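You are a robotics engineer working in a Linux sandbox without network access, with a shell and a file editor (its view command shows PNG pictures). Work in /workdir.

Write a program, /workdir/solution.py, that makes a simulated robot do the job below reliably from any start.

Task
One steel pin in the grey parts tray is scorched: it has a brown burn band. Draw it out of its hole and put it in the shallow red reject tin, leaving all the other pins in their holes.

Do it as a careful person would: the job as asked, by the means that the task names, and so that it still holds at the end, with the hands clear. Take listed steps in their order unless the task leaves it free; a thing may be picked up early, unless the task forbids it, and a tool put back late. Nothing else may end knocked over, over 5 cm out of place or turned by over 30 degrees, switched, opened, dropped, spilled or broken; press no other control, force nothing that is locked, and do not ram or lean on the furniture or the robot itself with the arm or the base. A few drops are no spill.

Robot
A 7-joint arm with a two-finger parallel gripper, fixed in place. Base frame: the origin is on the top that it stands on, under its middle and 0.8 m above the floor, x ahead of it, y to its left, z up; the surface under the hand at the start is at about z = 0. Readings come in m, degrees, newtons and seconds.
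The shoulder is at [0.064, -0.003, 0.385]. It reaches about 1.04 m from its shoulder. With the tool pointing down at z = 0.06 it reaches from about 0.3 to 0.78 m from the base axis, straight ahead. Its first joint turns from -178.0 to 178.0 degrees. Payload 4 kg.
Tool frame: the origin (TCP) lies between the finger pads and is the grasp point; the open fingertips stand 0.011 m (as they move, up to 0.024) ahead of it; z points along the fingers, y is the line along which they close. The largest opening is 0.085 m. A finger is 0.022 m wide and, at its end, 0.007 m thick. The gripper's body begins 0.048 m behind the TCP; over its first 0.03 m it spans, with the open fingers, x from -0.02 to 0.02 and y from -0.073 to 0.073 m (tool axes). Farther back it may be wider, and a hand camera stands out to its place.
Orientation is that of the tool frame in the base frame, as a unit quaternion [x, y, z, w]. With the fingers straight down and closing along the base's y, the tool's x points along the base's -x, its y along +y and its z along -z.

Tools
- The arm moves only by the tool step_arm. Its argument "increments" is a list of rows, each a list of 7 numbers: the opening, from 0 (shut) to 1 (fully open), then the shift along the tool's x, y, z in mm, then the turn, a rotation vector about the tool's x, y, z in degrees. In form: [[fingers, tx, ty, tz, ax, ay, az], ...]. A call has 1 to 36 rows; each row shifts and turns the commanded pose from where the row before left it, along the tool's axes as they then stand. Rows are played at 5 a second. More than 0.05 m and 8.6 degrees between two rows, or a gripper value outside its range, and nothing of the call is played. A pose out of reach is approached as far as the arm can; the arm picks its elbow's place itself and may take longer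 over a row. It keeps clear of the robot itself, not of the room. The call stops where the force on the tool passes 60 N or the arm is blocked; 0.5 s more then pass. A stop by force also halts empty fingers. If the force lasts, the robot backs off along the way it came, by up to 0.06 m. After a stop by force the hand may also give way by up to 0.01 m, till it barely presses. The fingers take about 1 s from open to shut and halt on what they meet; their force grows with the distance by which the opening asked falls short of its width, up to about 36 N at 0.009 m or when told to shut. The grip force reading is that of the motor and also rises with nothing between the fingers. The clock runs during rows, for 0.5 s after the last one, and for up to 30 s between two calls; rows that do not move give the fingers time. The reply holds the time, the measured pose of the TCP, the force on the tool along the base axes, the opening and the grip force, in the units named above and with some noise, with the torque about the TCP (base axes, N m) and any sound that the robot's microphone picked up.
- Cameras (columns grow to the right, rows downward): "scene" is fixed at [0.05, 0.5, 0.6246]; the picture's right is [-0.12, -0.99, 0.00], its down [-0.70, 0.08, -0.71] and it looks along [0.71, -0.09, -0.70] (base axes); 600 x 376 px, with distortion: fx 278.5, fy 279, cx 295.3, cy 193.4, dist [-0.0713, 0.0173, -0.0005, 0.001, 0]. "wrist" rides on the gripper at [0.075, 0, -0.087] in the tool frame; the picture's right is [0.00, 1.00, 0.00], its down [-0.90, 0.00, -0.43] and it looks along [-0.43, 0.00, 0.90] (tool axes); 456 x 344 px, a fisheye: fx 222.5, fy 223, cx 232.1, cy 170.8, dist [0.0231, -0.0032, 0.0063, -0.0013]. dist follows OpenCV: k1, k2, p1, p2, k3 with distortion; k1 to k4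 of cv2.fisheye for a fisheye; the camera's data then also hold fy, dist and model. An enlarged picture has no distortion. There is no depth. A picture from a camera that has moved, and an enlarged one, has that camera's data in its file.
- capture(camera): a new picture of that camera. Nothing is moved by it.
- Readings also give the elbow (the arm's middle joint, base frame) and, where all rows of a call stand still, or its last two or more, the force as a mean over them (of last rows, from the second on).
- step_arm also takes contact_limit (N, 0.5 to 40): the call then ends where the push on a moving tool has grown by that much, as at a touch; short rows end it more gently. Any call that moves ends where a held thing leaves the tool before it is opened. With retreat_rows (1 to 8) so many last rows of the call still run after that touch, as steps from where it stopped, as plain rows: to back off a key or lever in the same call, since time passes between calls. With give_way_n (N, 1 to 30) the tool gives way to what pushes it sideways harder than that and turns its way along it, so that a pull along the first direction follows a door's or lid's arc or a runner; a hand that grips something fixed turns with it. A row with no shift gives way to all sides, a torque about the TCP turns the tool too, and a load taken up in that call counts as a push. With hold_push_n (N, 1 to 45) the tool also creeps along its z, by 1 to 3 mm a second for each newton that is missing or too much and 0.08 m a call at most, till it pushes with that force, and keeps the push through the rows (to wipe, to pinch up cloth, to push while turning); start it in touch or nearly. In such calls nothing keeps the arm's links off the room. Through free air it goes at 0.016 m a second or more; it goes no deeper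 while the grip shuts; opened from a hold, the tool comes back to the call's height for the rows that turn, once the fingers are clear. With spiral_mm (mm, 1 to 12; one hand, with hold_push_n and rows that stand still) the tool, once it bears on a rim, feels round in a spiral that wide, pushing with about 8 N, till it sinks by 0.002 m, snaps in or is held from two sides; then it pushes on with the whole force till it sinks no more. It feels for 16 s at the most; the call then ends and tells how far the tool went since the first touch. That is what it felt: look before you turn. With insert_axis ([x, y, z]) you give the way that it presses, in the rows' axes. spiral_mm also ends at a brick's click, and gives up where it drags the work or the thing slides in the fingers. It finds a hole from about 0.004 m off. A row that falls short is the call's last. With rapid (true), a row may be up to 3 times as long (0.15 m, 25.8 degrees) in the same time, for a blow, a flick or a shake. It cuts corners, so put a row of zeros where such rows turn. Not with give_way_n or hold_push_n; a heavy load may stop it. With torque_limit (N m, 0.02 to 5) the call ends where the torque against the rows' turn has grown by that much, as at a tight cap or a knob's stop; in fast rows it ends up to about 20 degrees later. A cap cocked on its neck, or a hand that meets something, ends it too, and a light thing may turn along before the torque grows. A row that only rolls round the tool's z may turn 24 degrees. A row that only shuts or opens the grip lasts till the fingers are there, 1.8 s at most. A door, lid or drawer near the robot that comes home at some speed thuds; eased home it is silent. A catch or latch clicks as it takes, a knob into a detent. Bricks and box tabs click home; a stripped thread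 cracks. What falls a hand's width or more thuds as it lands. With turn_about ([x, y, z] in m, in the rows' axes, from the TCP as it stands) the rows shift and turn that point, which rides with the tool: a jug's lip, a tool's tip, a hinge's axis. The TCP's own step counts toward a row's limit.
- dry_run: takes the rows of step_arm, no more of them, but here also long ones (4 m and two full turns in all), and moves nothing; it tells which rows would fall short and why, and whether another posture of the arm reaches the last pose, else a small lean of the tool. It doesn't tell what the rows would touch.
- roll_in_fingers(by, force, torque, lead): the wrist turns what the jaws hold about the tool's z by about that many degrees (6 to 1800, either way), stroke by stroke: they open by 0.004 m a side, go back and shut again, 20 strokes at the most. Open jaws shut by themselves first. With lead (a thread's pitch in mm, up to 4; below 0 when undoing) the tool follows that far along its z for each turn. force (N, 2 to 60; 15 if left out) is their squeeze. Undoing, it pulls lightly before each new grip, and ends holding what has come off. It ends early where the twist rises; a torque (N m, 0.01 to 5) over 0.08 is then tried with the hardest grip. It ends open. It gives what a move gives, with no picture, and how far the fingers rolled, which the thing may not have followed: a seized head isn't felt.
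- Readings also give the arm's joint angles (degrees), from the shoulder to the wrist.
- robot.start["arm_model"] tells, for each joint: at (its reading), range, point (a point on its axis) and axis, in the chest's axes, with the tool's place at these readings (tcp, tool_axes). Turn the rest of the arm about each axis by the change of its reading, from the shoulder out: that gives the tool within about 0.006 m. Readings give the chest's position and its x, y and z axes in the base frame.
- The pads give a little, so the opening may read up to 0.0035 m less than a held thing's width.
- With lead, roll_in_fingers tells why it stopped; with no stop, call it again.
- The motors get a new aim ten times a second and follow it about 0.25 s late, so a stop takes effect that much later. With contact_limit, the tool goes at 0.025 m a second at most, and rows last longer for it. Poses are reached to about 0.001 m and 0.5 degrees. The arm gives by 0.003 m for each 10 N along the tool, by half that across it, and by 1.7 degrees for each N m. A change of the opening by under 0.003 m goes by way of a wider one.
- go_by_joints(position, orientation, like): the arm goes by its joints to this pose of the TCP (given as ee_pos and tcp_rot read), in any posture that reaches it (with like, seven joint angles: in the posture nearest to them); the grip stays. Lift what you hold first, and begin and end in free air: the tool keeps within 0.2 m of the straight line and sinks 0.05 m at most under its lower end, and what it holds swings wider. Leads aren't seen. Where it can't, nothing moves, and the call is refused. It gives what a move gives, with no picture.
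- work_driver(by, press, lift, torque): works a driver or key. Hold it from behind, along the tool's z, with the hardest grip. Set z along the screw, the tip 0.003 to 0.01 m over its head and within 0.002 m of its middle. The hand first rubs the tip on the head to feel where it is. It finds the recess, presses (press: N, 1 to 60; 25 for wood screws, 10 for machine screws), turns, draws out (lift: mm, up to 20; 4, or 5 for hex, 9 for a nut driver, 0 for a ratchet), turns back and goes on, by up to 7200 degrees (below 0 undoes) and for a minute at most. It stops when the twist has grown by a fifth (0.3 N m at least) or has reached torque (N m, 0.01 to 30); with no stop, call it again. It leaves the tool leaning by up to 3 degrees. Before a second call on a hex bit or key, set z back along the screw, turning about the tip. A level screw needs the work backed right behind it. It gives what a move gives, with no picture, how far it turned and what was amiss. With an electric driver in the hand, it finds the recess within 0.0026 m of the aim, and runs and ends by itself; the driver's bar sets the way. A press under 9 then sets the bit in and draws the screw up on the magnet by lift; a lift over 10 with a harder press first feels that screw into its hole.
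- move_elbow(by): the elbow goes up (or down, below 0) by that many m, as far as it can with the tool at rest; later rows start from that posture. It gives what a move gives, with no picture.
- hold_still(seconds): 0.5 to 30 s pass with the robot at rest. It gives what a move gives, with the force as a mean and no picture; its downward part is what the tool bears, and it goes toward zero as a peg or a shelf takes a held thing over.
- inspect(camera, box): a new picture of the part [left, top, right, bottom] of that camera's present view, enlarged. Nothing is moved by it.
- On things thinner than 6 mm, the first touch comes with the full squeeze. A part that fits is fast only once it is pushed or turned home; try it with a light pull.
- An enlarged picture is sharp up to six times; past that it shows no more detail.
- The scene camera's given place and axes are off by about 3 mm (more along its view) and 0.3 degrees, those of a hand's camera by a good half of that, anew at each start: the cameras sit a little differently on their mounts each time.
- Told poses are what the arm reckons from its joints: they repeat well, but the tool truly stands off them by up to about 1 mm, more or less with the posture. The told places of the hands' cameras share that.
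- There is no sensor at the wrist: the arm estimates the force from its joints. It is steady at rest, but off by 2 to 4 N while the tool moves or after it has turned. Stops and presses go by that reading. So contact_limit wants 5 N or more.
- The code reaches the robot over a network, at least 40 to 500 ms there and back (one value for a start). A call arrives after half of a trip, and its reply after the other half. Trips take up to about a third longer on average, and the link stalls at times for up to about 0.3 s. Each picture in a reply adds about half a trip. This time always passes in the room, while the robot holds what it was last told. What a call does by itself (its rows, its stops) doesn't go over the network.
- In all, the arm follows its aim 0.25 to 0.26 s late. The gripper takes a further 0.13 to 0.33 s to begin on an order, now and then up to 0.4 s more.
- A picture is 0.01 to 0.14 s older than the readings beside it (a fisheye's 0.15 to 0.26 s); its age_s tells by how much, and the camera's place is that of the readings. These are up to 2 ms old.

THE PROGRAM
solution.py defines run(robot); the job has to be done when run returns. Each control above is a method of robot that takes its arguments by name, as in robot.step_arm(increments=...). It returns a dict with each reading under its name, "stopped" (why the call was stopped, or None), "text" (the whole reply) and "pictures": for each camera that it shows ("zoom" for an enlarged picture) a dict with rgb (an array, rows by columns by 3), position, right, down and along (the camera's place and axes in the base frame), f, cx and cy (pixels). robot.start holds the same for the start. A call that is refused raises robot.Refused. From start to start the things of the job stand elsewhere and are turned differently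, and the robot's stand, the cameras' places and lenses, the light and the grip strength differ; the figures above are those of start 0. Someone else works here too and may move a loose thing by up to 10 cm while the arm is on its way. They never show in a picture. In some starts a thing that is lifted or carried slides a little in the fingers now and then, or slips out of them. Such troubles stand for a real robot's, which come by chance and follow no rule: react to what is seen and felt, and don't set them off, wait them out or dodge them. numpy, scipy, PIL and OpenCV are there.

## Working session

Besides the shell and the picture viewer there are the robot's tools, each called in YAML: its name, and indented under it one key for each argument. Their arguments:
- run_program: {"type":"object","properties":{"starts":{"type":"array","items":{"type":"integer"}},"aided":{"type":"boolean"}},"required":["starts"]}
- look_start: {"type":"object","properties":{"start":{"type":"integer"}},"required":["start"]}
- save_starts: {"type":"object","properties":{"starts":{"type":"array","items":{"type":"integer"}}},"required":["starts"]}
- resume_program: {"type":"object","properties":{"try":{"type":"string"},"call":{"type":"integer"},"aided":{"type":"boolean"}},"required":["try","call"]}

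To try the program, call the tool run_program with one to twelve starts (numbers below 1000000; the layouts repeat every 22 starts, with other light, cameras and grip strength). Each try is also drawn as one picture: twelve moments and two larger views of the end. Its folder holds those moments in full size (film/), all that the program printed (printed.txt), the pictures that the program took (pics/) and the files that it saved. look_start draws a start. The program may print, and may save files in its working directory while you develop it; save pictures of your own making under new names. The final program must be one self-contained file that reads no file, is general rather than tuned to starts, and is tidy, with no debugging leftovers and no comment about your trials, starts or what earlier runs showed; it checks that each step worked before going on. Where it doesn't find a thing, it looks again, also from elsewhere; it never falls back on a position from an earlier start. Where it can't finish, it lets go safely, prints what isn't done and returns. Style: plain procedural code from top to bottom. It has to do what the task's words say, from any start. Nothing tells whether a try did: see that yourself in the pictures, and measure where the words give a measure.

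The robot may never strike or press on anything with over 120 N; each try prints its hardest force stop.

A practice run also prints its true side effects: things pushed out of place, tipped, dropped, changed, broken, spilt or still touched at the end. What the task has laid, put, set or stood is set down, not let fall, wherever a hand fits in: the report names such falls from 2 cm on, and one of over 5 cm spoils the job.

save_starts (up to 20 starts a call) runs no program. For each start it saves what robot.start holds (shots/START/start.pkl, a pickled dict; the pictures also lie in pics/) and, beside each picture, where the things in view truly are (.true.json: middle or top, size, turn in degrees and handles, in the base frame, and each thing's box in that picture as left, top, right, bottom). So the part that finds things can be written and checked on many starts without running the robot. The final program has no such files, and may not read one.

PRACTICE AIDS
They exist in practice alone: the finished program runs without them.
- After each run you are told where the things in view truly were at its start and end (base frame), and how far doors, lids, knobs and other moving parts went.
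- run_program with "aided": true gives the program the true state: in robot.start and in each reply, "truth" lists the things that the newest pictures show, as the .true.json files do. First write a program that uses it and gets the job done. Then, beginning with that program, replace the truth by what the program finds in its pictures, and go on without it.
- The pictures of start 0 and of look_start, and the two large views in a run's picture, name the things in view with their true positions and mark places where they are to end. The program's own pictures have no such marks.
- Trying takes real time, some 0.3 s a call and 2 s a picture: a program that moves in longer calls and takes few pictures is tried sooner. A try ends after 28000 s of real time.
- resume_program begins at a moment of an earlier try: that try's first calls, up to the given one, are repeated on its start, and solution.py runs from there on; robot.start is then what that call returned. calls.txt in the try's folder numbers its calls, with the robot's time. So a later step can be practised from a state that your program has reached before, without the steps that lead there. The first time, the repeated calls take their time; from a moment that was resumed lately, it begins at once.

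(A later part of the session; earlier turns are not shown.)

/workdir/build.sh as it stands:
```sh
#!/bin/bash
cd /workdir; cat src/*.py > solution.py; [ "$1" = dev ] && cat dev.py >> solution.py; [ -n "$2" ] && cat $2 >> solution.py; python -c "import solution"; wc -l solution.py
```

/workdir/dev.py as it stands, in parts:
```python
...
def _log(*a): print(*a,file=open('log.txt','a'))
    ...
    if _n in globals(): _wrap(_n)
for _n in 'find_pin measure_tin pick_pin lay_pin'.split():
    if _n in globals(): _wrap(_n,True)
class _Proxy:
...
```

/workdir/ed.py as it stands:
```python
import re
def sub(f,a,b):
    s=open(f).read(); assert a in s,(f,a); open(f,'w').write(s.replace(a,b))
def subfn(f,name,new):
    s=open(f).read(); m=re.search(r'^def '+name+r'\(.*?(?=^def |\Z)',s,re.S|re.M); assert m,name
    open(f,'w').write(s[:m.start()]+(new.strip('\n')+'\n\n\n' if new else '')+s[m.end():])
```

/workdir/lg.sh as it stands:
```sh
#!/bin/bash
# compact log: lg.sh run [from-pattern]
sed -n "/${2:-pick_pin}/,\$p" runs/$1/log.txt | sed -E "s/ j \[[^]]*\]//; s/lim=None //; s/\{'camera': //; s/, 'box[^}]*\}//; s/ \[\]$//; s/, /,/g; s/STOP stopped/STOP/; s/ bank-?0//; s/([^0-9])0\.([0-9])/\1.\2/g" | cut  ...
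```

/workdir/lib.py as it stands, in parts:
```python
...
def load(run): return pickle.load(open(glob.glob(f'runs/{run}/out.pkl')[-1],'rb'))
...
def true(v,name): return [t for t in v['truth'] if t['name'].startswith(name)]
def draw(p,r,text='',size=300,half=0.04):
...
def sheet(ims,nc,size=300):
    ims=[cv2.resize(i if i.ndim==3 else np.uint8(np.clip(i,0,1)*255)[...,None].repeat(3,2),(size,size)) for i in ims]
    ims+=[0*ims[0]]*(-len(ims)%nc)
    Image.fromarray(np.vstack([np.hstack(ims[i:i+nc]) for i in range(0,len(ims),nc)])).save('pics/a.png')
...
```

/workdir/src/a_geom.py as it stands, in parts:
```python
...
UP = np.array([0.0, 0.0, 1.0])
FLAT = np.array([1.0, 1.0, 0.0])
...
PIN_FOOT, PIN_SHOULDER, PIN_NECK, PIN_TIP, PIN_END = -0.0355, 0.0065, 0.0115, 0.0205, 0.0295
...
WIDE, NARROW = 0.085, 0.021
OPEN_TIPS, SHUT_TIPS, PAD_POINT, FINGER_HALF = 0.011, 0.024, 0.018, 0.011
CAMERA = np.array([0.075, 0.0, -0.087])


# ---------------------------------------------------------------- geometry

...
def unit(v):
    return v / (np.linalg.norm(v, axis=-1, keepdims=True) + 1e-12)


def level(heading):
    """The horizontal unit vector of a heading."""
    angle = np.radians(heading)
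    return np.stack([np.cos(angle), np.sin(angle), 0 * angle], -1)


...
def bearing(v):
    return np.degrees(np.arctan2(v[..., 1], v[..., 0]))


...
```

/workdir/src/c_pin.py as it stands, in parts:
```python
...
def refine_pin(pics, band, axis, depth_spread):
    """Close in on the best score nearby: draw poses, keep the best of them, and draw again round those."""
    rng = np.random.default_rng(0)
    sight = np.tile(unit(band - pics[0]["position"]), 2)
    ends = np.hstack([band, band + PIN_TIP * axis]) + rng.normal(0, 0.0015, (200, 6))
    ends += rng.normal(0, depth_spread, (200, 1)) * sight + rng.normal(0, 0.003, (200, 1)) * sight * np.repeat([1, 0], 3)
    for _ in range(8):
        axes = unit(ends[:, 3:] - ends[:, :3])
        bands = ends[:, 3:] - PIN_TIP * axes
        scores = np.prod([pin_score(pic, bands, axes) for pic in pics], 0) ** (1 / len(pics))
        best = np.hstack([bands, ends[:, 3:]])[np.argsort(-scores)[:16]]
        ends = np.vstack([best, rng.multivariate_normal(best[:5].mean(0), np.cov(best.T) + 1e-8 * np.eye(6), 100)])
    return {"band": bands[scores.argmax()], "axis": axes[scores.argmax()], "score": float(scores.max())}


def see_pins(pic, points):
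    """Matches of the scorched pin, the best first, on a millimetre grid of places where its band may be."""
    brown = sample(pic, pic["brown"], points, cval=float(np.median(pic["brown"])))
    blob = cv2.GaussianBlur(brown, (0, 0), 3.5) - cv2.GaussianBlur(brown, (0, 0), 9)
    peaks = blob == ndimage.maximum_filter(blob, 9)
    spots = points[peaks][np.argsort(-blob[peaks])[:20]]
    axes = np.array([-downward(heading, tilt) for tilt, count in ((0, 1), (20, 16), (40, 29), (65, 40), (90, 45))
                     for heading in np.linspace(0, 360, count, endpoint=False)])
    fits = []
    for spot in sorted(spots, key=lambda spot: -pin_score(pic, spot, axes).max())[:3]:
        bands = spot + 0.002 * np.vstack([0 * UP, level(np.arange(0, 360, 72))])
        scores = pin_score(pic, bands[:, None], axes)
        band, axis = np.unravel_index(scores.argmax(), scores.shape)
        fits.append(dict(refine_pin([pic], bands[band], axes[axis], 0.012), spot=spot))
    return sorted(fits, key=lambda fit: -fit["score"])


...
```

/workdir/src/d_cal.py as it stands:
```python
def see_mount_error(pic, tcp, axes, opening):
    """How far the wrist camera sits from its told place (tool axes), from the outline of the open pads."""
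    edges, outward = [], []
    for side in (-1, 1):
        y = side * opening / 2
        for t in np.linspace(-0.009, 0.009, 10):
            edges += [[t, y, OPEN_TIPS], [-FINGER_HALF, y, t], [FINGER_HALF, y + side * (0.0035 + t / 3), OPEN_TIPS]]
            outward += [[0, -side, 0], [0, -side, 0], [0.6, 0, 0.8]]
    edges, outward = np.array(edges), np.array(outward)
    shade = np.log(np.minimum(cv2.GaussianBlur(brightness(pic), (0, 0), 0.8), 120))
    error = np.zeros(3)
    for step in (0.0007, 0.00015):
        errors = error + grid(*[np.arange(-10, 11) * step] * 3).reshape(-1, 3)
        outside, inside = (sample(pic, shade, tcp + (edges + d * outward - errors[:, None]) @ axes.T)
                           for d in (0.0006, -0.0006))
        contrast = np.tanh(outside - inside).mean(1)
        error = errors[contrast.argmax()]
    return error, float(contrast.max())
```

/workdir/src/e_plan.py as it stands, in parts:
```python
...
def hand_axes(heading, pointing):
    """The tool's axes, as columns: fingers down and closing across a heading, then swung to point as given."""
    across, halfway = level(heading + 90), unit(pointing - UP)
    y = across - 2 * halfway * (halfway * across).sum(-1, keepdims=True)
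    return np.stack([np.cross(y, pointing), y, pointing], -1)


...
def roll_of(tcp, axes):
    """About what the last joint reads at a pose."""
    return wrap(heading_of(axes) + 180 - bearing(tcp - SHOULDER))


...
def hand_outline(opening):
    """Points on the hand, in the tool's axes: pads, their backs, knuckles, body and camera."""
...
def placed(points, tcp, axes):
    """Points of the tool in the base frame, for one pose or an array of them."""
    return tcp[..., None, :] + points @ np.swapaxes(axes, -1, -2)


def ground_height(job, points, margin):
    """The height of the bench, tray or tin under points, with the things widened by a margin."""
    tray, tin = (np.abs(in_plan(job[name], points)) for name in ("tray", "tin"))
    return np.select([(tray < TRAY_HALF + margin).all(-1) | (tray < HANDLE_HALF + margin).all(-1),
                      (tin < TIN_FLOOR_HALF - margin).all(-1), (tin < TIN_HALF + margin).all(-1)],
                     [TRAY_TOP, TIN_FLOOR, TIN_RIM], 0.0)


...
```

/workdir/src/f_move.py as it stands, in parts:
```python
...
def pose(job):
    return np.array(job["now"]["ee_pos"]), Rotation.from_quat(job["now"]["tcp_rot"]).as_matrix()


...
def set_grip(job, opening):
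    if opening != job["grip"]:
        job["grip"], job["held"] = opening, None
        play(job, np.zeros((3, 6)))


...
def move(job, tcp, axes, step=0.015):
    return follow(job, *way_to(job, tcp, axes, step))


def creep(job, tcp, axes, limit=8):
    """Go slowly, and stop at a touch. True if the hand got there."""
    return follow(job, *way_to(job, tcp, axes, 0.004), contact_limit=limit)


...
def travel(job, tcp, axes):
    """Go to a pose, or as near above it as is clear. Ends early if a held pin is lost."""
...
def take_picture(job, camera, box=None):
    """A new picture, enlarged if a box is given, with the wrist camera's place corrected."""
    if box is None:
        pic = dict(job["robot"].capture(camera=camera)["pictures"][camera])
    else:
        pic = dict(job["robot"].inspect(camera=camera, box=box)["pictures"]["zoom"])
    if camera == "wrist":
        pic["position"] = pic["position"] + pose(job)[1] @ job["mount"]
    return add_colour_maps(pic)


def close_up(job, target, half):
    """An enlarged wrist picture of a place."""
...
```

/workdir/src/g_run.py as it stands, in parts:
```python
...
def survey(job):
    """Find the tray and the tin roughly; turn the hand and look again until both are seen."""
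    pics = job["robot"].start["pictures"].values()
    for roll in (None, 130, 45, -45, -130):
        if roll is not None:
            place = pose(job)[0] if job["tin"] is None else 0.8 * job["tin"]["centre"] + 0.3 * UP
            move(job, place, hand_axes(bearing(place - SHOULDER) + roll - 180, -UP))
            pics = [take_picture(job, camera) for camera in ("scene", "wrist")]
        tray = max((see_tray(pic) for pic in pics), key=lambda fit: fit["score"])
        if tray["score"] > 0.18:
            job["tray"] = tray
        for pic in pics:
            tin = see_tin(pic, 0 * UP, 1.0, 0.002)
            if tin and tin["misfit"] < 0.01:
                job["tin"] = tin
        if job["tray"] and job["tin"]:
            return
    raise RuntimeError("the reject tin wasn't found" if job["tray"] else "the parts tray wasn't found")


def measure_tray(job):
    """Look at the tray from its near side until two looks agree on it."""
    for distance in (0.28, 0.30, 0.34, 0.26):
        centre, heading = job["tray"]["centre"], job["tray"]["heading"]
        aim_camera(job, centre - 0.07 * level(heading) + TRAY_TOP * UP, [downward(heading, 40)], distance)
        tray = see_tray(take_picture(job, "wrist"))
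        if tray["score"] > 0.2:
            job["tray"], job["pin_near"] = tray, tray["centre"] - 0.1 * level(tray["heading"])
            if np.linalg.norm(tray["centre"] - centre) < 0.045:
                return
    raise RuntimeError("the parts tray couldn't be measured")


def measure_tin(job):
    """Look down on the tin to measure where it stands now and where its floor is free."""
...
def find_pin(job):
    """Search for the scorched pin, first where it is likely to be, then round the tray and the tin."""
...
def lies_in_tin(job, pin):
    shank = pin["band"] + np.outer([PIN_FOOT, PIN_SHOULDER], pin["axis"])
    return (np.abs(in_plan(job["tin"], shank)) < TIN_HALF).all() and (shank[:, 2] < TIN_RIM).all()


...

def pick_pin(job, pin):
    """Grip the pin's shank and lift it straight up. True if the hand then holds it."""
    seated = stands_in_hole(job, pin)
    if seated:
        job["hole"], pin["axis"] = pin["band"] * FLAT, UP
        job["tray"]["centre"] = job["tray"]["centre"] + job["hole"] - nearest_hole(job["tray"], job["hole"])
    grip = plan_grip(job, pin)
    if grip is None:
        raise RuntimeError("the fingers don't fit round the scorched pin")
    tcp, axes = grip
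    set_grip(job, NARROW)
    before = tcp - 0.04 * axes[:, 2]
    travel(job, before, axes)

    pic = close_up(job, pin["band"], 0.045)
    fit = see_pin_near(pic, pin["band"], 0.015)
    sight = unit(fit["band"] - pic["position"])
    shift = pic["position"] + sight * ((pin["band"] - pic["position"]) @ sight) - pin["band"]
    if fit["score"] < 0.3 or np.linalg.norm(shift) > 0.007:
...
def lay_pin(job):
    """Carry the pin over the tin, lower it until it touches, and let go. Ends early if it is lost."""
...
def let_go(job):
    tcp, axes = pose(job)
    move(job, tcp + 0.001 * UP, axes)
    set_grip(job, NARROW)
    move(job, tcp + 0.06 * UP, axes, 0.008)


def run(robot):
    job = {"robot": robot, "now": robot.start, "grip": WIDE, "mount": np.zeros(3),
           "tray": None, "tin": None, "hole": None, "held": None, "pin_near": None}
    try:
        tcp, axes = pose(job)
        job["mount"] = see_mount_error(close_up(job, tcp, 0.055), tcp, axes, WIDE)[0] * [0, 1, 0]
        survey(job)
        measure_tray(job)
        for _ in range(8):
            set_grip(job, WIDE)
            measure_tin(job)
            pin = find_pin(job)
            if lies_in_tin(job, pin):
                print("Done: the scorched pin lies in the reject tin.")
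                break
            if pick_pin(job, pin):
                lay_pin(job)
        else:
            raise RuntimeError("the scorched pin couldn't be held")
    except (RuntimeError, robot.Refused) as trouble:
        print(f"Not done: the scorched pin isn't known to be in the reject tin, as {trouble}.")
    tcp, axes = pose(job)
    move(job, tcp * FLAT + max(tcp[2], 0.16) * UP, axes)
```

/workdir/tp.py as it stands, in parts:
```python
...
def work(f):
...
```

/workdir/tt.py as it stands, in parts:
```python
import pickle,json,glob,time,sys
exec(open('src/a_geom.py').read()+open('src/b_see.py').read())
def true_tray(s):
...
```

View /workdir/pics/a.png

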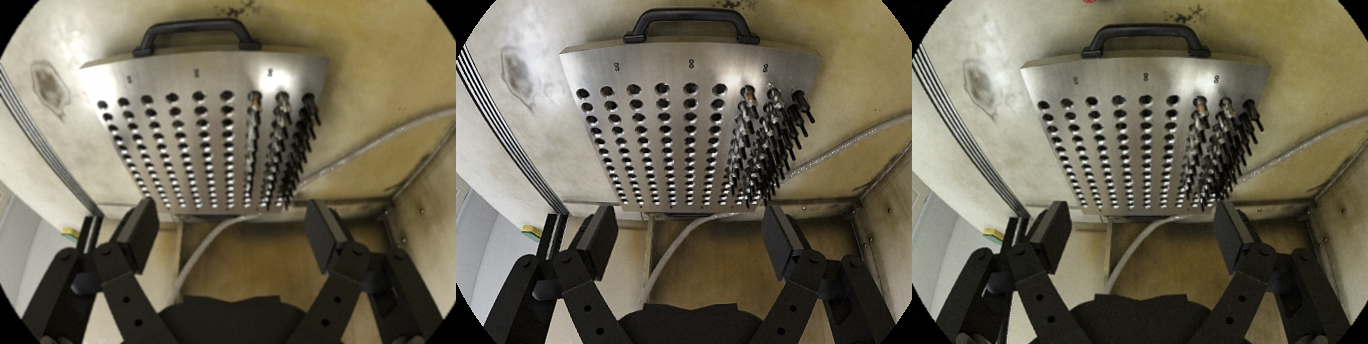

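```bash
cd /workdir && cp -r src old/src1 && python - <<'E'
from ed import *
sub('src/c_pin.py',"np.argsort(-blob[peaks])[:20]]","np.argsort(-blob[peaks])[:40]]")
sub('src/c_pin.py',"""    ends += rng.normal(0, depth_spread, (200, 1)) * sight + rng.normal(0, 0.003, (200, 1)) * sight * np.repeat([1, 0], 3)
""","""    ends += sight * (rng.normal(0, depth_spread, (200, 1)) + rng.normal(0, 0.003, (200, 1)) * np.repeat([1, 0], 3))
""")
sub('src/d_cal.py','''"""How far the wrist camera sits from its told place (tool axes), from the outline of the open pads."""''','''"""How far the wrist camera sits beside its told place (along the tool's y), from the outline of the open pads."""''')
sub('src/d_cal.py',"def see_mount_error(pic, tcp, axes, opening):","def see_camera_offset(pic, tcp, axes):")
sub('src/d_cal.py',"side * opening / 2","side * WIDE / 2")
sub('src/d_cal.py',"return error, float(contrast.max())","return error[1]")
sub('src/f_move.py','''pic["position"] + pose(job)[1] @ job["mount"]''','''pic["position"] + job["camera_offset"] * pose(job)[1][:, 1]''')
sub('dev.py','see_mount_error','see_camera_offset')
sub('dev.py',"'find_pin measure_tin pick_pin lay_pin'","'find_pin measure_tin measure_tray pick_pin lay_pin pull_from_wall withdraw'")
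sub('src/g_run.py','''            job["tray"], job["pin_near"] = tray, tray["centre"] - 0.1 * level(tray["heading"])
''','''            job["tray"] = tray
''')
sub('src/g_run.py','''    if grip is None:
        raise RuntimeError("the fingers don't fit round the scorched pin")
''','''    if grip is None:
        pull_from_wall(job, pin)
        return False
''')
sub('src/g_run.py','''def pick_pin(job, pin):''','''def pull_from_wall(job, pin):
    """Take a pin that lies along a wall by its two ends, and draw it out to where the fingers fit round it."""
    middle = (pin["band"] + (PIN_FOOT + PIN_END) / 2 * pin["axis"]) * FLAT + 0.021 * UP
    turns = [hand_axes(bearing(pin["axis"]) + side, -UP) for side in (-90, 90)]
    axes = min(turns, key=lambda turn: abs(roll_of(middle, turn)))
    tcps = middle + np.outer(sorted(np.arange(-0.06, 0.06, 0.001), key=abs), axes[:, 0])
    points = placed(hand_outline(WIDE), tcps, axes)
    tcp, free = (tcps[(ground_height(job, points, margin) > points[..., 2]).sum(-1).argmin()]
                 for margin in (0.002, 0.03))
    if pin["band"][2] > 0.02 or np.linalg.norm(tcp - middle) > FINGER_HALF:
        raise RuntimeError("the fingers don't fit round the scorched pin")
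    travel(job, tcp, axes)
    if creep(job, tcp, axes):
        set_grip(job, PIN_END - PIN_FOOT - 0.006)
        creep(job, free, axes)
        set_grip(job, WIDE)
    move(job, pose(job)[0] + 0.05 * UP, axes, 0.008)


def pick_pin(job, pin):''')
subfn('src/g_run.py','run','''
def withdraw(job):
    """Set down anything that is still between the fingers, and raise the hand clear of the work."""
    tcp, axes = pose(job)
    if job["held"]:
        creep(job, tcp * FLAT + SHUT_TIPS * UP, axes, 6)
        let_go(job)
    move(job, tcp * FLAT + max(tcp[2], 0.16) * UP, axes)


def reject_pin(job):
    """Look for the pin and move it, again and again, until it is seen lying in the tin."""
    for attempts_left in range(ATTEMPTS, -1, -1):
        set_grip(job, WIDE)
        measure_tin(job)
        pin = find_pin(job)
        if lies_in_tin(job, pin):
            return
        if not attempts_left:
            raise RuntimeError("it couldn't be gripped and carried")
        if pick_pin(job, pin):
            lay_pin(job)
        else:
            measure_tray(job)


def run(robot):
    job = {"robot": robot,
           "now": robot.start,      # the latest readings
           "grip": WIDE,            # the opening last asked for
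           "camera_offset": 0.0,
           "tray": None,
           "tin": None,
           "hole": None,            # the scorched pin's hole
           "held": None,            # the band and axis of the pin in the hand, in the tool's axes
           "pin_near": None}        # where to look for the pin first
    try:
        tcp, axes = pose(job)
        job["camera_offset"] = see_camera_offset(close_up(job, tcp, 0.055), tcp, axes)
        survey(job)
        measure_tray(job)
        job["pin_near"] = job["tray"]["centre"] - 0.1 * level(job["tray"]["heading"])
        reject_pin(job)
        print("Done: the scorched pin lies in the reject tin.")
    except (RuntimeError, robot.Refused) as trouble:
        print(f"Not done: the scorched pin wasn't seen to end in the reject tin; {trouble}.")
    withdraw(job)
''')
sub('src/a_geom.py','''CAMERA = np.array([0.075, 0.0, -0.087])
''','''CAMERA = np.array([0.075, 0.0, -0.087])

ATTEMPTS = 8
''')
E
cat > hook_drop.py <<'E'

# simulated slip: opens the fingers for a moment in the middle of the retreat / carry
_rng=np.random.default_rng()
_ga=_Proxy.__getattr__
def _ga2(s,name):
    f=_ga(s,name)
    def call(**k):
        inc=k.get('increments')
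        if name=='step_arm' and _ST['n']>0 and inc[0][0]==0 and s.last['opening']>0.008 and s.last['opening']<0.015 and not k.get('contact_limit') and len(inc)>3 and np.abs(np.array(inc)[:,1:4]).sum()>30:
            if len(inc)>6 or _rng.random()<0.3:
                _ST['n']-=1; m=_rng.integers(1,max(2,int(len(inc)*0.7))); _log('!!! DROP at row',m,len(inc))
                f(increments=inc[:m]+[[0.19]+r[1:] for r in inc[m:m+4]]+inc[m+4:]+[[0]*7]*2)
                r=_ga(s,'capture')(camera='scene')
                return s.last
        return f(**k)
    return call
_ST={'n':2}
_Proxy.__getattr__=_ga2
E
./build.sh dev hook_drop.py
```

```text
936 solution.py
```

run_program:
  starts: [0,1,2,3,4,5]
  aided: true

```text
start 0: the program ran to its end; ended at 72 s after 37 calls; force stops 0; side effects: none; picture: runs/013_start0/film.png
truly, at the start (base frame, m): scorched pin middle [0.501, 0.614, 0.056], turned 57.0 degrees; reject tin middle [0.314, 0.505, 0.018], turned 26.0 degrees; pin rack middle [0.23, 0.315, 0.013], turned 0.0 degrees; broken pin stub middle [0.301, 0.49, 0.01], turned 6.0 degrees; broken pin stub middle [0.275, 0.497, 0.01], turned 40.0 degrees; broken pin stub middle [0.324, 0.517, 0.01], turned 32.0 degrees; broken pin stub middle [0.353, 0.512, 0.01], turned 17.0 degrees; steel pin middle [0.521, 0.614, 0.056], turned 94.0 degrees; steel pin middle [0.5, 0.646, 0.056], turned 47.0 degrees; steel pin middle [0.541, 0.615, 0.056], turned 131.0 degrees; steel pin middle [0.521, 0.646, 0.056], turned 84.0 degrees; steel pin middle [0.562, 0.615, 0.056], turned 168.0 degrees; steel pin middle [0.5, 0.678, 0.056], turned 37.0 degrees; steel pin middle [0.541, 0.647, 0.056], turned 121.0 degrees
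truly, at the end (base frame, m): scorched pin middle [0.399, 0.536, 0.006], turned 20.0 degrees; reject tin middle [0.314, 0.505, 0.018], turned 26.0 degrees; steel pin middle [0.5, 0.646, 0.056], turned 47.0 degrees; steel pin middle [0.521, 0.614, 0.056], turned 94.0 degrees; steel pin middle [0.521, 0.646, 0.056], turned 84.0 degrees; steel pin middle [0.5, 0.678, 0.056], turned 37.0 degrees; steel pin middle [0.541, 0.615, 0.056], turned 131.0 degrees; broken pin stub middle [0.353, 0.512, 0.01], turned 17.0 degrees; steel pin middle [0.541, 0.647, 0.056], turned 121.0 degrees; broken pin stub middle [0.324, 0.517, 0.01], turned 32.0 degrees; steel pin middle [0.562, 0.615, 0.056], turned 168.0 degrees; steel pin middle [0.561, 0.647, 0.056], turned 158.0 degrees; steel pin middle [0.582, 0.615, 0.056], turned -155.0 degrees; broken pin stub middle [0.301, 0.49, 0.01], turned 6.0 degrees; steel pin middle [0.581, 0.647, 0.056], turned -165.0 degrees; broken pin stub middle [0.275, 0.497, 0.01], turned 40.0 degrees
Not done: the scorched pin wasn't seen to end in the reject tin; the fingers don't fit round the scorched pin.

start 1: the program ran to its end; ended at 396 s after 177 calls; force stops 0; side effects: none; picture: runs/013_start1/film.png
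truly, at the start (base frame, m): scorched pin middle [0.614, -0.551, 0.056], turned -33.0 degrees; reject tin middle [0.607, -0.304, 0.018], turned -67.0 degrees; pin rack middle [0.315, -0.28, 0.013], turned -90.0 degrees
truly, at the end (base frame, m): scorched pin middle [0.605, -0.438, 0.006], turned -121.0 degrees; reject tin middle [0.607, -0.304, 0.018], turned -67.0 degrees; broken pin stub middle [0.612, -0.343, 0.01], turned -76.0 degrees; steel pin middle [0.614, -0.571, 0.056], turned 4.0 degrees; broken pin stub middle [0.619, -0.315, 0.01], turned -61.0 degrees; steel pin middle [0.646, -0.55, 0.056], turned -43.0 degrees; broken pin stub middle [0.593, -0.29, 0.01], turned -87.0 degrees; steel pin middle [0.646, -0.571, 0.056], turned -6.0 degrees; steel pin middle [0.615, -0.592, 0.056], turned 41.0 degrees; steel pin middle [0.678, -0.55, 0.056], turned -53.0 degrees; broken pin stub middle [0.601, -0.265, 0.01], turned -53.0 degrees; steel pin middle [0.615, -0.612, 0.056], turned 78.0 degrees; steel pin middle [0.678, -0.57, 0.056], turned -16.0 degrees; steel pin middle [0.678, -0.59, 0.056], turned 21.0 degrees; steel pin middle [0.615, -0.632, 0.056], turned 115.0 degrees; steel pin middle [0.647, -0.632, 0.056], turned 105.0 degrees
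Not done: the scorched pin wasn't seen to end in the reject tin; it couldn't be gripped and carried.

start 2: the program ran to its end; ended at 76 s after 38 calls; force stops 0; side effects: none; picture: runs/013_start2/film.png
truly, at the start (base frame, m): scorched pin middle [0.501, 0.614, 0.056], turned 57.0 degrees; reject tin middle [0.314, 0.515, 0.018], turned 98.0 degrees; pin rack middle [0.23, 0.315, 0.013], turned 0.0 degrees; broken pin stub middle [0.309, 0.475, 0.01], turned 112.0 degrees; broken pin stub middle [0.305, 0.528, 0.01], turned 104.0 degrees; broken pin stub middle [0.324, 0.498, 0.01], turned 78.0 degrees; broken pin stub middle [0.32, 0.554, 0.01], turned 89.0 degrees
truly, at the end (base frame, m): scorched pin middle [0.331, 0.545, 0.01], turned -28.0 degrees; reject tin middle [0.314, 0.515, 0.018], turned 98.0 degrees; broken pin stub middle [0.314, 0.572, 0.01], turned -82.0 degrees; broken pin stub middle [0.295, 0.511, 0.01], turned -81.0 degrees; broken pin stub middle [0.324, 0.498, 0.01], turned 78.0 degrees; steel pin middle [0.5, 0.646, 0.056], turned 47.0 degrees; broken pin stub middle [0.309, 0.476, 0.01], turned 112.0 degrees; steel pin middle [0.5, 0.678, 0.056], turned 37.0 degrees; steel pin middle [0.521, 0.614, 0.056], turned 94.0 degrees; steel pin middle [0.521, 0.646, 0.056], turned 84.0 degrees; steel pin middle [0.52, 0.678, 0.056], turned 74.0 degrees; steel pin middle [0.541, 0.615, 0.056], turned 131.0 degrees; steel pin middle [0.541, 0.647, 0.056], turned 121.0 degrees; steel pin middle [0.54, 0.678, 0.056], turned 111.0 degrees; steel pin middle [0.562, 0.615, 0.056], turned 168.0 degrees; steel pin middle [0.561, 0.647, 0.056], turned 158.0 degrees
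Done: the scorched pin lies in the reject tin.

start 3: the program ran to its end; ended at 128 s after 60 calls; force stops 0; side effects: none; picture: runs/013_start3/film.png
truly, at the start (base frame, m): scorched pin middle [0.614, -0.551, 0.056], turned -33.0 degrees; reject tin middle [0.58, -0.296, 0.018], turned 88.0 degrees; broken pin stub middle [0.592, -0.259, 0.01], turned 79.0 degrees; broken pin stub middle [0.574, -0.282, 0.01], turned 94.0 degrees; broken pin stub middle [0.587, -0.315, 0.01], turned 68.0 degrees; broken pin stub middle [0.569, -0.334, 0.01], turned 102.0 degrees; pin rack middle [0.315, -0.28, 0.013], turned -90.0 degrees; steel pin middle [0.646, -0.55, 0.056], turned -43.0 degrees; steel pin middle [0.678, -0.55, 0.056], turned -53.0 degrees; steel pin middle [0.614, -0.571, 0.056], turned 4.0 degrees; steel pin middle [0.646, -0.571, 0.056], turned -6.0 degrees; steel pin middle [0.678, -0.57, 0.056], turned -16.0 degrees; steel pin middle [0.615, -0.592, 0.056], turned 41.0 degrees; steel pin middle [0.646, -0.591, 0.056], turned 31.0 degrees; steel pin middle [0.678, -0.59, 0.056], turned 21.0 degrees; steel pin middle [0.615, -0.612, 0.056], turned 78.0 degrees
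truly, at the end (base frame, m): scorched pin middle [0.605, -0.442, 0.006], turned -154.0 degrees; reject tin middle [0.58, -0.296, 0.018], turned 88.0 degrees; steel pin middle [0.678, -0.55, 0.056], turned -53.0 degrees; steel pin middle [0.646, -0.55, 0.056], turned -43.0 degrees; steel pin middle [0.678, -0.57, 0.056], turned -16.0 degrees; steel pin middle [0.646, -0.571, 0.056], turned -6.0 degrees; steel pin middle [0.614, -0.571, 0.056], turned 4.0 degrees; steel pin middle [0.678, -0.59, 0.056], turned 21.0 degrees; steel pin middle [0.646, -0.591, 0.056], turned 31.0 degrees; broken pin stub middle [0.569, -0.334, 0.01], turned 102.0 degrees; broken pin stub middle [0.587, -0.315, 0.01], turned 68.0 degrees; steel pin middle [0.615, -0.592, 0.056], turned 41.0 degrees; steel pin middle [0.679, -0.611, 0.056], turned 58.0 degrees; steel pin middle [0.647, -0.611, 0.056], turned 68.0 degrees; steel pin middle [0.615, -0.612, 0.056], turned 78.0 degrees; broken pin stub middle [0.574, -0.282, 0.01], turned 94.0 degrees
Not done: the scorched pin wasn't seen to end in the reject tin; the fingers don't fit round the scorched pin.

start 4: the program ran to its end; ended at 204 s after 87 calls; force stops 0; side effects: none; picture: runs/013_start4/film.png
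truly, at the start (base frame, m): scorched pin middle [0.451, 0.614, 0.056], turned 57.0 degrees; reject tin middle [0.185, 0.595, 0.018], turned -17.0 degrees; broken pin stub middle [0.165, 0.593, 0.01], turned -37.0 degrees; broken pin stub middle [0.151, 0.616, 0.01], turned -3.0 degrees; pin rack middle [0.18, 0.315, 0.013], turned 0.0 degrees; broken pin stub middle [0.201, 0.597, 0.01], turned -11.0 degrees; broken pin stub middle [0.218, 0.573, 0.01], turned -26.0 degrees
truly, at the end (base frame, m): scorched pin middle [0.397, 0.563, 0.006], turned -25.0 degrees; reject tin middle [0.185, 0.595, 0.018], turned -17.0 degrees; parts tray middle [0.568, 0.552, 0.02], turned 1.0 degrees; steel pin middle [0.552, 0.616, 0.056], turned -118.0 degrees; steel pin middle [0.573, 0.616, 0.056], turned -81.0 degrees; steel pin middle [0.532, 0.615, 0.056], turned -155.0 degrees; steel pin middle [0.593, 0.617, 0.056], turned -44.0 degrees; steel pin middle [0.512, 0.615, 0.056], turned 168.0 degrees; steel pin middle [0.491, 0.615, 0.056], turned 131.0 degrees; steel pin middle [0.552, 0.648, 0.056], turned -128.0 degrees; steel pin middle [0.471, 0.614, 0.056], turned 94.0 degrees; steel pin middle [0.572, 0.648, 0.056], turned -91.0 degrees; steel pin middle [0.531, 0.647, 0.056], turned -165.0 degrees; steel pin middle [0.592, 0.648, 0.056], turned -54.0 degrees; steel pin middle [0.511, 0.647, 0.056], turned 158.0 degrees; steel pin middle [0.613, 0.649, 0.056], turned -17.0 degrees
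Not done: the scorched pin wasn't seen to end in the reject tin; the scorched pin wasn't found.

start 5: the program ran to its end; ended at 245 s after 123 calls; force stops 0; side effects: none; picture: runs/013_start5/film.png
truly, at the start (base frame, m): scorched pin middle [0.614, -0.551, 0.056], turned -33.0 degrees; reject tin middle [0.477, -0.208, 0.018], turned 66.0 degrees; pin rack middle [0.315, -0.28, 0.013], turned -90.0 degrees; broken pin stub middle [0.452, -0.239, 0.01], turned 80.0 degrees
truly, at the end (base frame, m): scorched pin middle [0.486, -0.212, 0.01], turned -78.0 degrees; reject tin middle [0.477, -0.208, 0.018], turned 66.0 degrees; broken pin stub middle [0.472, -0.233, 0.01], turned 47.0 degrees; broken pin stub middle [0.502, -0.178, 0.01], turned 57.0 degrees; broken pin stub middle [0.452, -0.239, 0.01], turned 80.0 degrees; broken pin stub middle [0.476, -0.19, 0.01], turned 76.0 degrees; pin rack middle [0.315, -0.28, 0.013], turned -90.0 degrees; steel pin middle [0.646, -0.55, 0.056], turned -43.0 degrees; steel pin middle [0.678, -0.55, 0.056], turned -53.0 degrees; steel pin middle [0.614, -0.571, 0.056], turned 4.0 degrees; steel pin middle [0.646, -0.571, 0.056], turned -6.0 degrees; steel pin middle [0.678, -0.57, 0.056], turned -16.0 degrees; steel pin middle [0.615, -0.591, 0.056], turned 41.0 degrees; steel pin middle [0.647, -0.591, 0.056], turned 31.0 degrees; steel pin middle [0.678, -0.59, 0.056], turned 21.0 degrees; steel pin middle [0.615, -0.612, 0.056], turned 78.0 degrees
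truly, parts that move: cell lamp switch turns from -35 (shut) to 35 (open) degrees: 35 at the start, 35 to 35 on the way, 35 at the end
Done: the scorched pin lies in the reject tin.
```

```bash
cd /workdir && for s in 0 3; do echo == $s; ./lg.sh 013_start$s DROP | grep -v "rows=" | cut -c1-150 | tail -22; done; echo == 1;  ./lg.sh 013_start1 DROP | cut -c1-150 | head -60 | tail -42; cat > t1.py <<'E'
from lib import *
ims=[]
for s in (0,1,3,4):
    o=load(f'013_start{s}'); n=0
    for k,v in o.items():
        T=true(v,'scor')
        if T and T[0]['centre'][2]<0.02 and v['pic'].get('model')!='pinhole' and v['pic']['position'][2]<0.5 and n<5:
            P=np.array(T[0]['centre']); ims.append(draw(v['pic'],dict(band=P,axis=unit(P-v['pic']['position']+1e-4)),f'{s} {k}',half=0.08)); n+=1
    ims+=[ims[0]*0]*(5-n)
sheet(ims,5)
E
python t1.py
```

```text
== 0
!!! DROP at row 8 20
  #25 capture 'scene'} [('sco',[.399,.536,.006],20.0,90),('rej',[.314,.505,.018],26.0,0)]
> measure_tin ()
  #29 capture 'wrist'} [('sco',[.399,.536,.006],20.0,90),('rej',[.314,.505,.018],26.0,0)]
< see_tin {centre=[.3141,.5009,.0] heading=26.5651 misfit=.0029}
> find_pin ()
  #32 capture 'wrist'} [('sco',[.399,.536,.006],20.0,90),('rej',[.314,.505,.018],26.0,0)]
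< see_pins {band=[.4093,.5312,-.0124] axis=[.2476,-.9194,.3056] score=.5767 spot=[.3888,.5298,.0152]}[.21,.19]
  #33 inspect 'wrist' [('sco',[.399,.536,.006],20.0,90),('rej',[.314,.505,.018],26.0,0)]
< see_pins {band=[.41,.5327,-.012] axis=[.2922,-.9426,.1615] score=.6857 spot=[.3918,.5298,.0152]}[.12,.04]
  #36 inspect 'wrist' [('sco',[.399,.536,.006],20.0,90),('rej',[.314,.505,.018],26.0,0)]
< see_pins {band=[.4117,.5227,-.0193] axis=[.2036,-.8396,.5036] score=.6576 spot=[.3978,.5328,.0152]}[.05,.04]
< triangulate_pin {band=[.4036,.5315,-.0009] axis=[.3593,-.9323,.042] score=.6309}
< find_pin {band=[.4036,.5315,-.0009] axis=[.3593,-.9323,.042] score=.6309}
< lies_in_tin False
> pick_pin (,{band=[.4036,.5315,-.0009] axis=[.3593,-.9323,.042] score=.6309})
< stands_in_hole False
< plan_grip None
> pull_from_wall (,{band=[.4036,.5315,-.0009] axis=[.3593,-.9323,.042] score=.6309})
> withdraw ()
cpu 20.928491918000002
== 3
< plan_release ([.5832,-.2942,.03],R(h-170 lean-35))
!!! DROP at row 2 18
  #48 capture 'scene'} [('sco',[.605,-.442,.006],-154.0,90),('rej',[.58,-.296,.018],88.0,0)]
> measure_tin ()
  #52 capture 'wrist'} [('sco',[.605,-.442,.006],-154.0,90),('rej',[.58,-.296,.018],88.0,0)]
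< see_tin {centre=[.5789,-.2949,.0] heading=87.6627 misfit=.0017}
> find_pin ()
  #55 capture 'wrist'} [('sco',[.605,-.442,.006],-154.0,90),('rej',[.58,-.296,.018],88.0,0)]
< see_pins {band=[.6012,-.4343,.009] axis=[-.3878,.9141,.1185] score=.4662 spot=[.6032,-.4317,.015]}[.12,.08]
  #56 inspect 'wrist' [('sco',[.605,-.442,.006],-154.0,90),('rej',[.58,-.296,.018],88.0,0)]
< see_pins {band=[.6048,-.4475,-.0027] axis=[-.4432,.8963,-.0187] score=.6991 spot=[.6052,-.4337,.015]}[.02,.02]
  #59 inspect 'wrist' [('sco',[.605,-.442,.006],-154.0,90),('rej',[.58,-.296,.018],88.0,0)]
< see_pins {band=[.6025,-.4422,.0002] axis=[-.465,.8851,-.0213] score=.6932 spot=[.6092,-.4337,.015]}[.04,.02]
< triangulate_pin {band=[.6036,-.4394,.0053] axis=[-.4295,.9028,.0223] score=.6796}
< find_pin {band=[.6036,-.4394,.0053] axis=[-.4295,.9028,.0223] score=.6796}
< lies_in_tin False
> pick_pin (,{band=[.6036,-.4394,.0053] axis=[-.4295,.9028,.0223] score=.6796})
< stands_in_hole False
< plan_grip None
> pull_from_wall (,{band=[.6036,-.4394,.0053] axis=[-.4295,.9028,.0223] score=.6796})
> withdraw ()
cpu 30.111786561000002
== 1
  #37 inspect 'wrist' [('sco',[.627,-.45,.033],-60.0,0),('rej',[.607,-.304,.018],-67.0,0)]
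< see_pins {band=[.6295,-.4559,.0203] axis=[.0036,-.0651,.9979] score=.5013 spot=[.6295,-.4528,.015]}[.11,.06]
< triangulate_pin {band=[.6271,-.45,.034] axis=[-.0135,-.0632,.9979] score=.5159}
< find_pin {band=[.6271,-.45,.034] axis=[-.0135,-.0632,.9979] score=.5159}
< lies_in_tin False
> pick_pin (,{band=[.6271,-.45,.034] axis=[-.0135,-.0632,.9979] score=.5159})
< stands_in_hole False
< plan_grip ([.6177,-.4532,.045],R(h22 lean35))
  #38 t=84.2 rows=3 [.6294,-.4646,.1096] R(h-69 lean9) F [-.7,.0,-2.2] op .0208 .0  
  #39 t=90.9 rows=36 [.6062,-.4622,.0877] R(h99 lean3 bank-25) F [-.8,-1.8,-4.2] op .0208 .0  ['out of reach,approached as far as the arm can: row 29 
  #40 t=91.8 rows=3 [.6062,-.4625,.0879] R(h100 lean3 bank-25) F [-1.2,-2.0,-4.1] op .0208 .1  ['out of reach,approached as far as the arm can: row 1 
  #41 inspect 'wrist' [('sco',[.627,-.45,.033],-60.0,0),('rej',[.607,-.304,.018],-67.0,0)]
< see_pins {band=[.6324,-.4371,.017] axis=[.0475,.1254,.991] score=.7231 spot=[.6251,-.453,.034]}[.01,.0]
  #42 t=93.7 rows=12 lim=8 [.6061,-.4625,.088] R(h99 lean3 bank-25) F [.1,-.2,-.5] op .0208 .0  ['out of reach,approached as far as the arm can: row 1
  #43 t=94.6 rows=12 lim=8 [.6072,-.462,.0891] R(h99 lean3 bank-26) F [-.9,-.6,-.3] op .0208 .1  ['out of reach,approached as far as the arm can: row 
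  #44 t=95.4 rows=12 [.6077,-.4609,.0897] R(h99 lean3 bank-26) F [-.4,-.6,1.1] op .0208 .1  ['out of reach,approached as far as the arm can: row 1 (ro
< pick_pin False
> measure_tray ()
  #45 t=96.3 rows=1 [.6082,-.4605,.0938] R(h99 lean3 bank-25) F [-.8,.9,1.1] op .0208 .0  
  #46 t=102.7 rows=28 [.5488,-.5201,.21] R(h-90 lean26) F [.1,1.9,3.5] op .0208 .0  
  #47 capture 'wrist'} [('sco',[.627,-.45,.033],-60.0,0),('rej',[.607,-.304,.018],-67.0,0)]
< see_tray {score=.5246 centre=[.55,-.66,.0] heading=-89.5000}
  #48 t=107.9 rows=3 [.5486,-.5202,.2097] R(h-90 lean26) F [.0,1.9,3.3] op .0851 .0  
> measure_tin ()
  #49 t=112.0 rows=17 [.4959,-.3445,.1307] R(h-160 lean-35) F [.5,-.7,-1.8] op .0851 .1  
  #50 t=112.8 rows=1 [.4956,-.3434,.125] R(h-159 lean-35) F [.8,-.9,-.8] op .0851 .0  
  #51 capture 'wrist'} [('sco',[.627,-.45,.033],-60.0,0),('rej',[.607,-.304,.018],-67.0,0)]
< see_tin {centre=[.6062,-.304,.0] heading=113.0704 misfit=.0012}
> find_pin ()
  #52 t=114.1 rows=1 [.4955,-.3433,.1278] R(h-159 lean-35) F [-.3,.4,-1.4] op .0851 .1  
  #53 t=118.2 rows=17 [.6266,-.3894,.1701] R(h-90 lean26) F [-.4,1.8,1.7] op .0851 .1  
  #54 capture 'wrist'} [('sco',[.627,-.45,.033],-60.0,0),('rej',[.607,-.304,.018],-67.0,0)]
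< see_pins {band=[.6265,-.4754,.0024] axis=[-.012,-.4652,.8851] score=.5094 spot=[.6261,-.462,.015]}[.11,.1]
  #55 inspect 'wrist' [('sco',[.627,-.45,.033],-60.0,0),('rej',[.607,-.304,.018],-67.0,0)]
< see_pins {band=[.6271,-.4736,.0066] axis=[-.0132,-.352,.9359] score=.7499 spot=[.6271,-.463,.015]}[.02,.01]
  #56 t=122.8 rows=5 [.702,-.4572,.1176] R(h-90 lean26) F [-.1,1.3,2.4] op .0851 .0  
  #57 t=123.7 rows=1 [.7032,-.4562,.1042] R(h-90 lean26) F [.6,2.6,3.3] op .0851 .0  
  #58 inspect 'wrist' [('sco',[.627,-.45,.033],-60.0,0),('rej',[.607,-.304,.018],-67.0,0)]
< see_pins {band=[.6247,-.4555,.0267] axis=[.6296,-.6326,.4509] score=.4771 spot=[.6171,-.463,.015]}[.09,.09]
< triangulate_pin {band=[.6271,-.4678,.0286] axis=[.0012,-.9235,-.3836] score=.0000}
  #59 t=126.1 rows=1 [.7024,-.4561,.1075] R(h-90 lean26) F [.0,1.6,1.3] op .0851 .1  
  #60 t=130.3 rows=14 [.5621,-.5067,.1565] R(h-139 lean-26) F [1.0,1.5,-2.1] op .0851 .0  
```

View /workdir/pics/a.png

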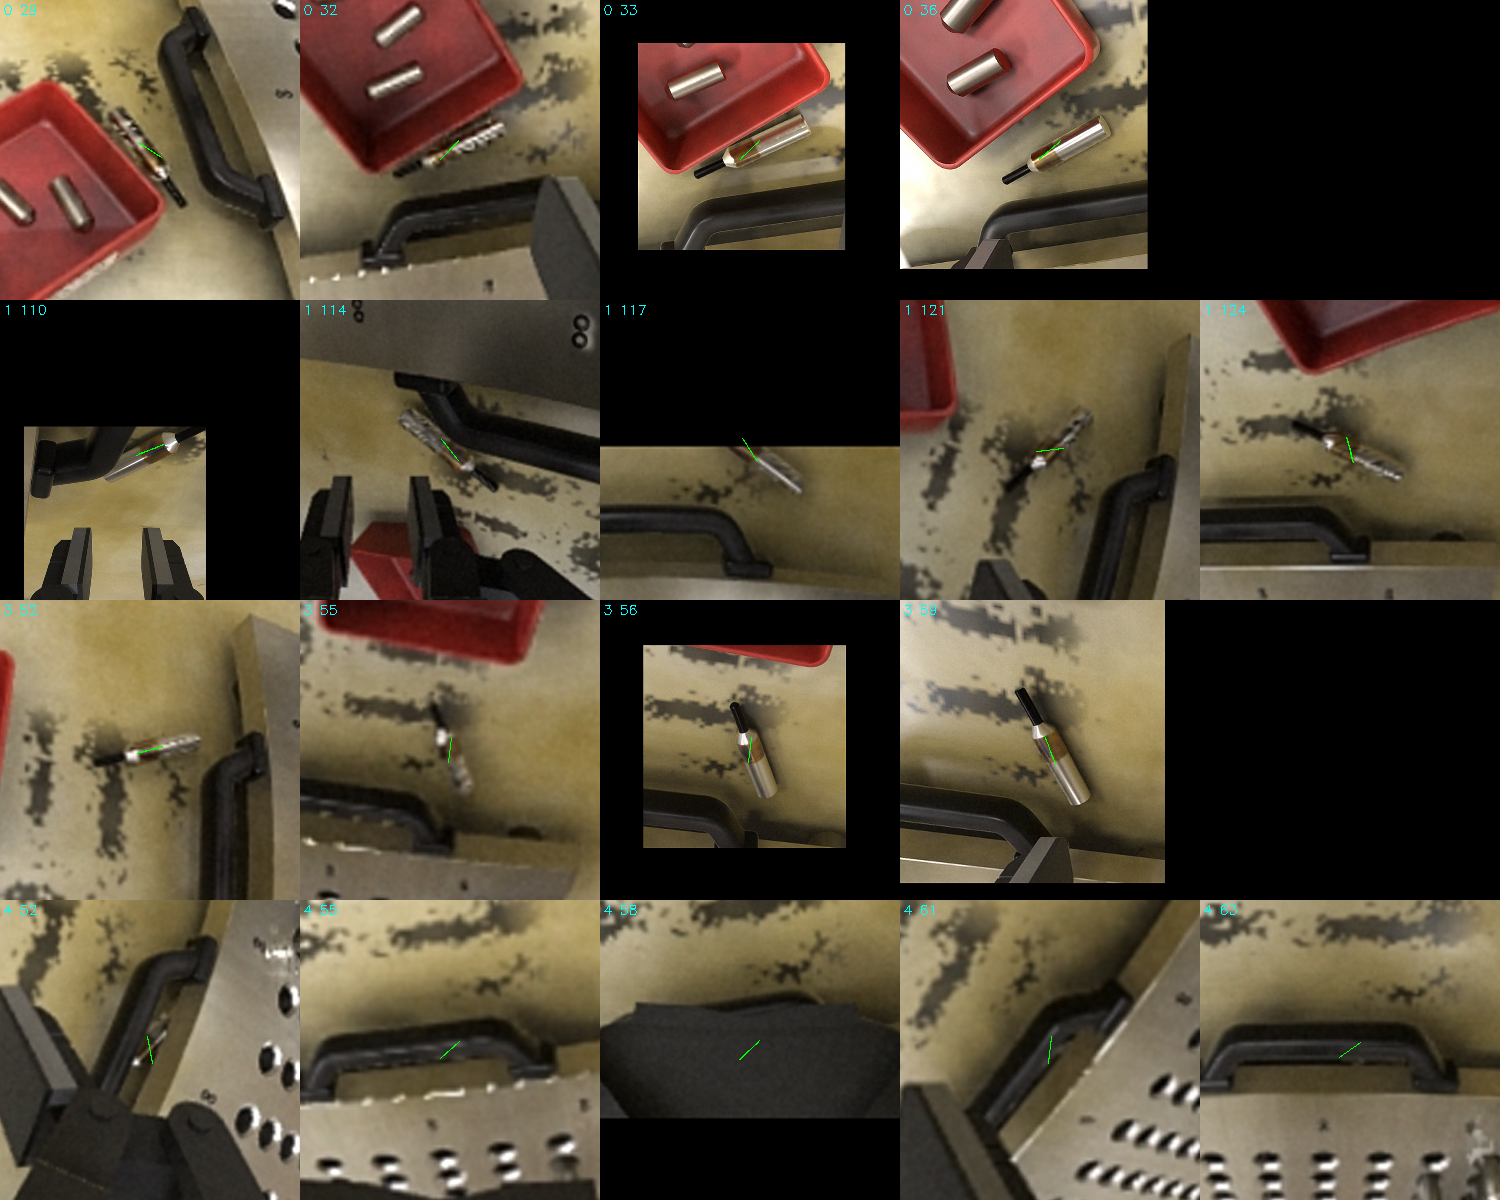

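```bash
cd /workdir && ./build.sh dev
```

```text
918 solution.py
```

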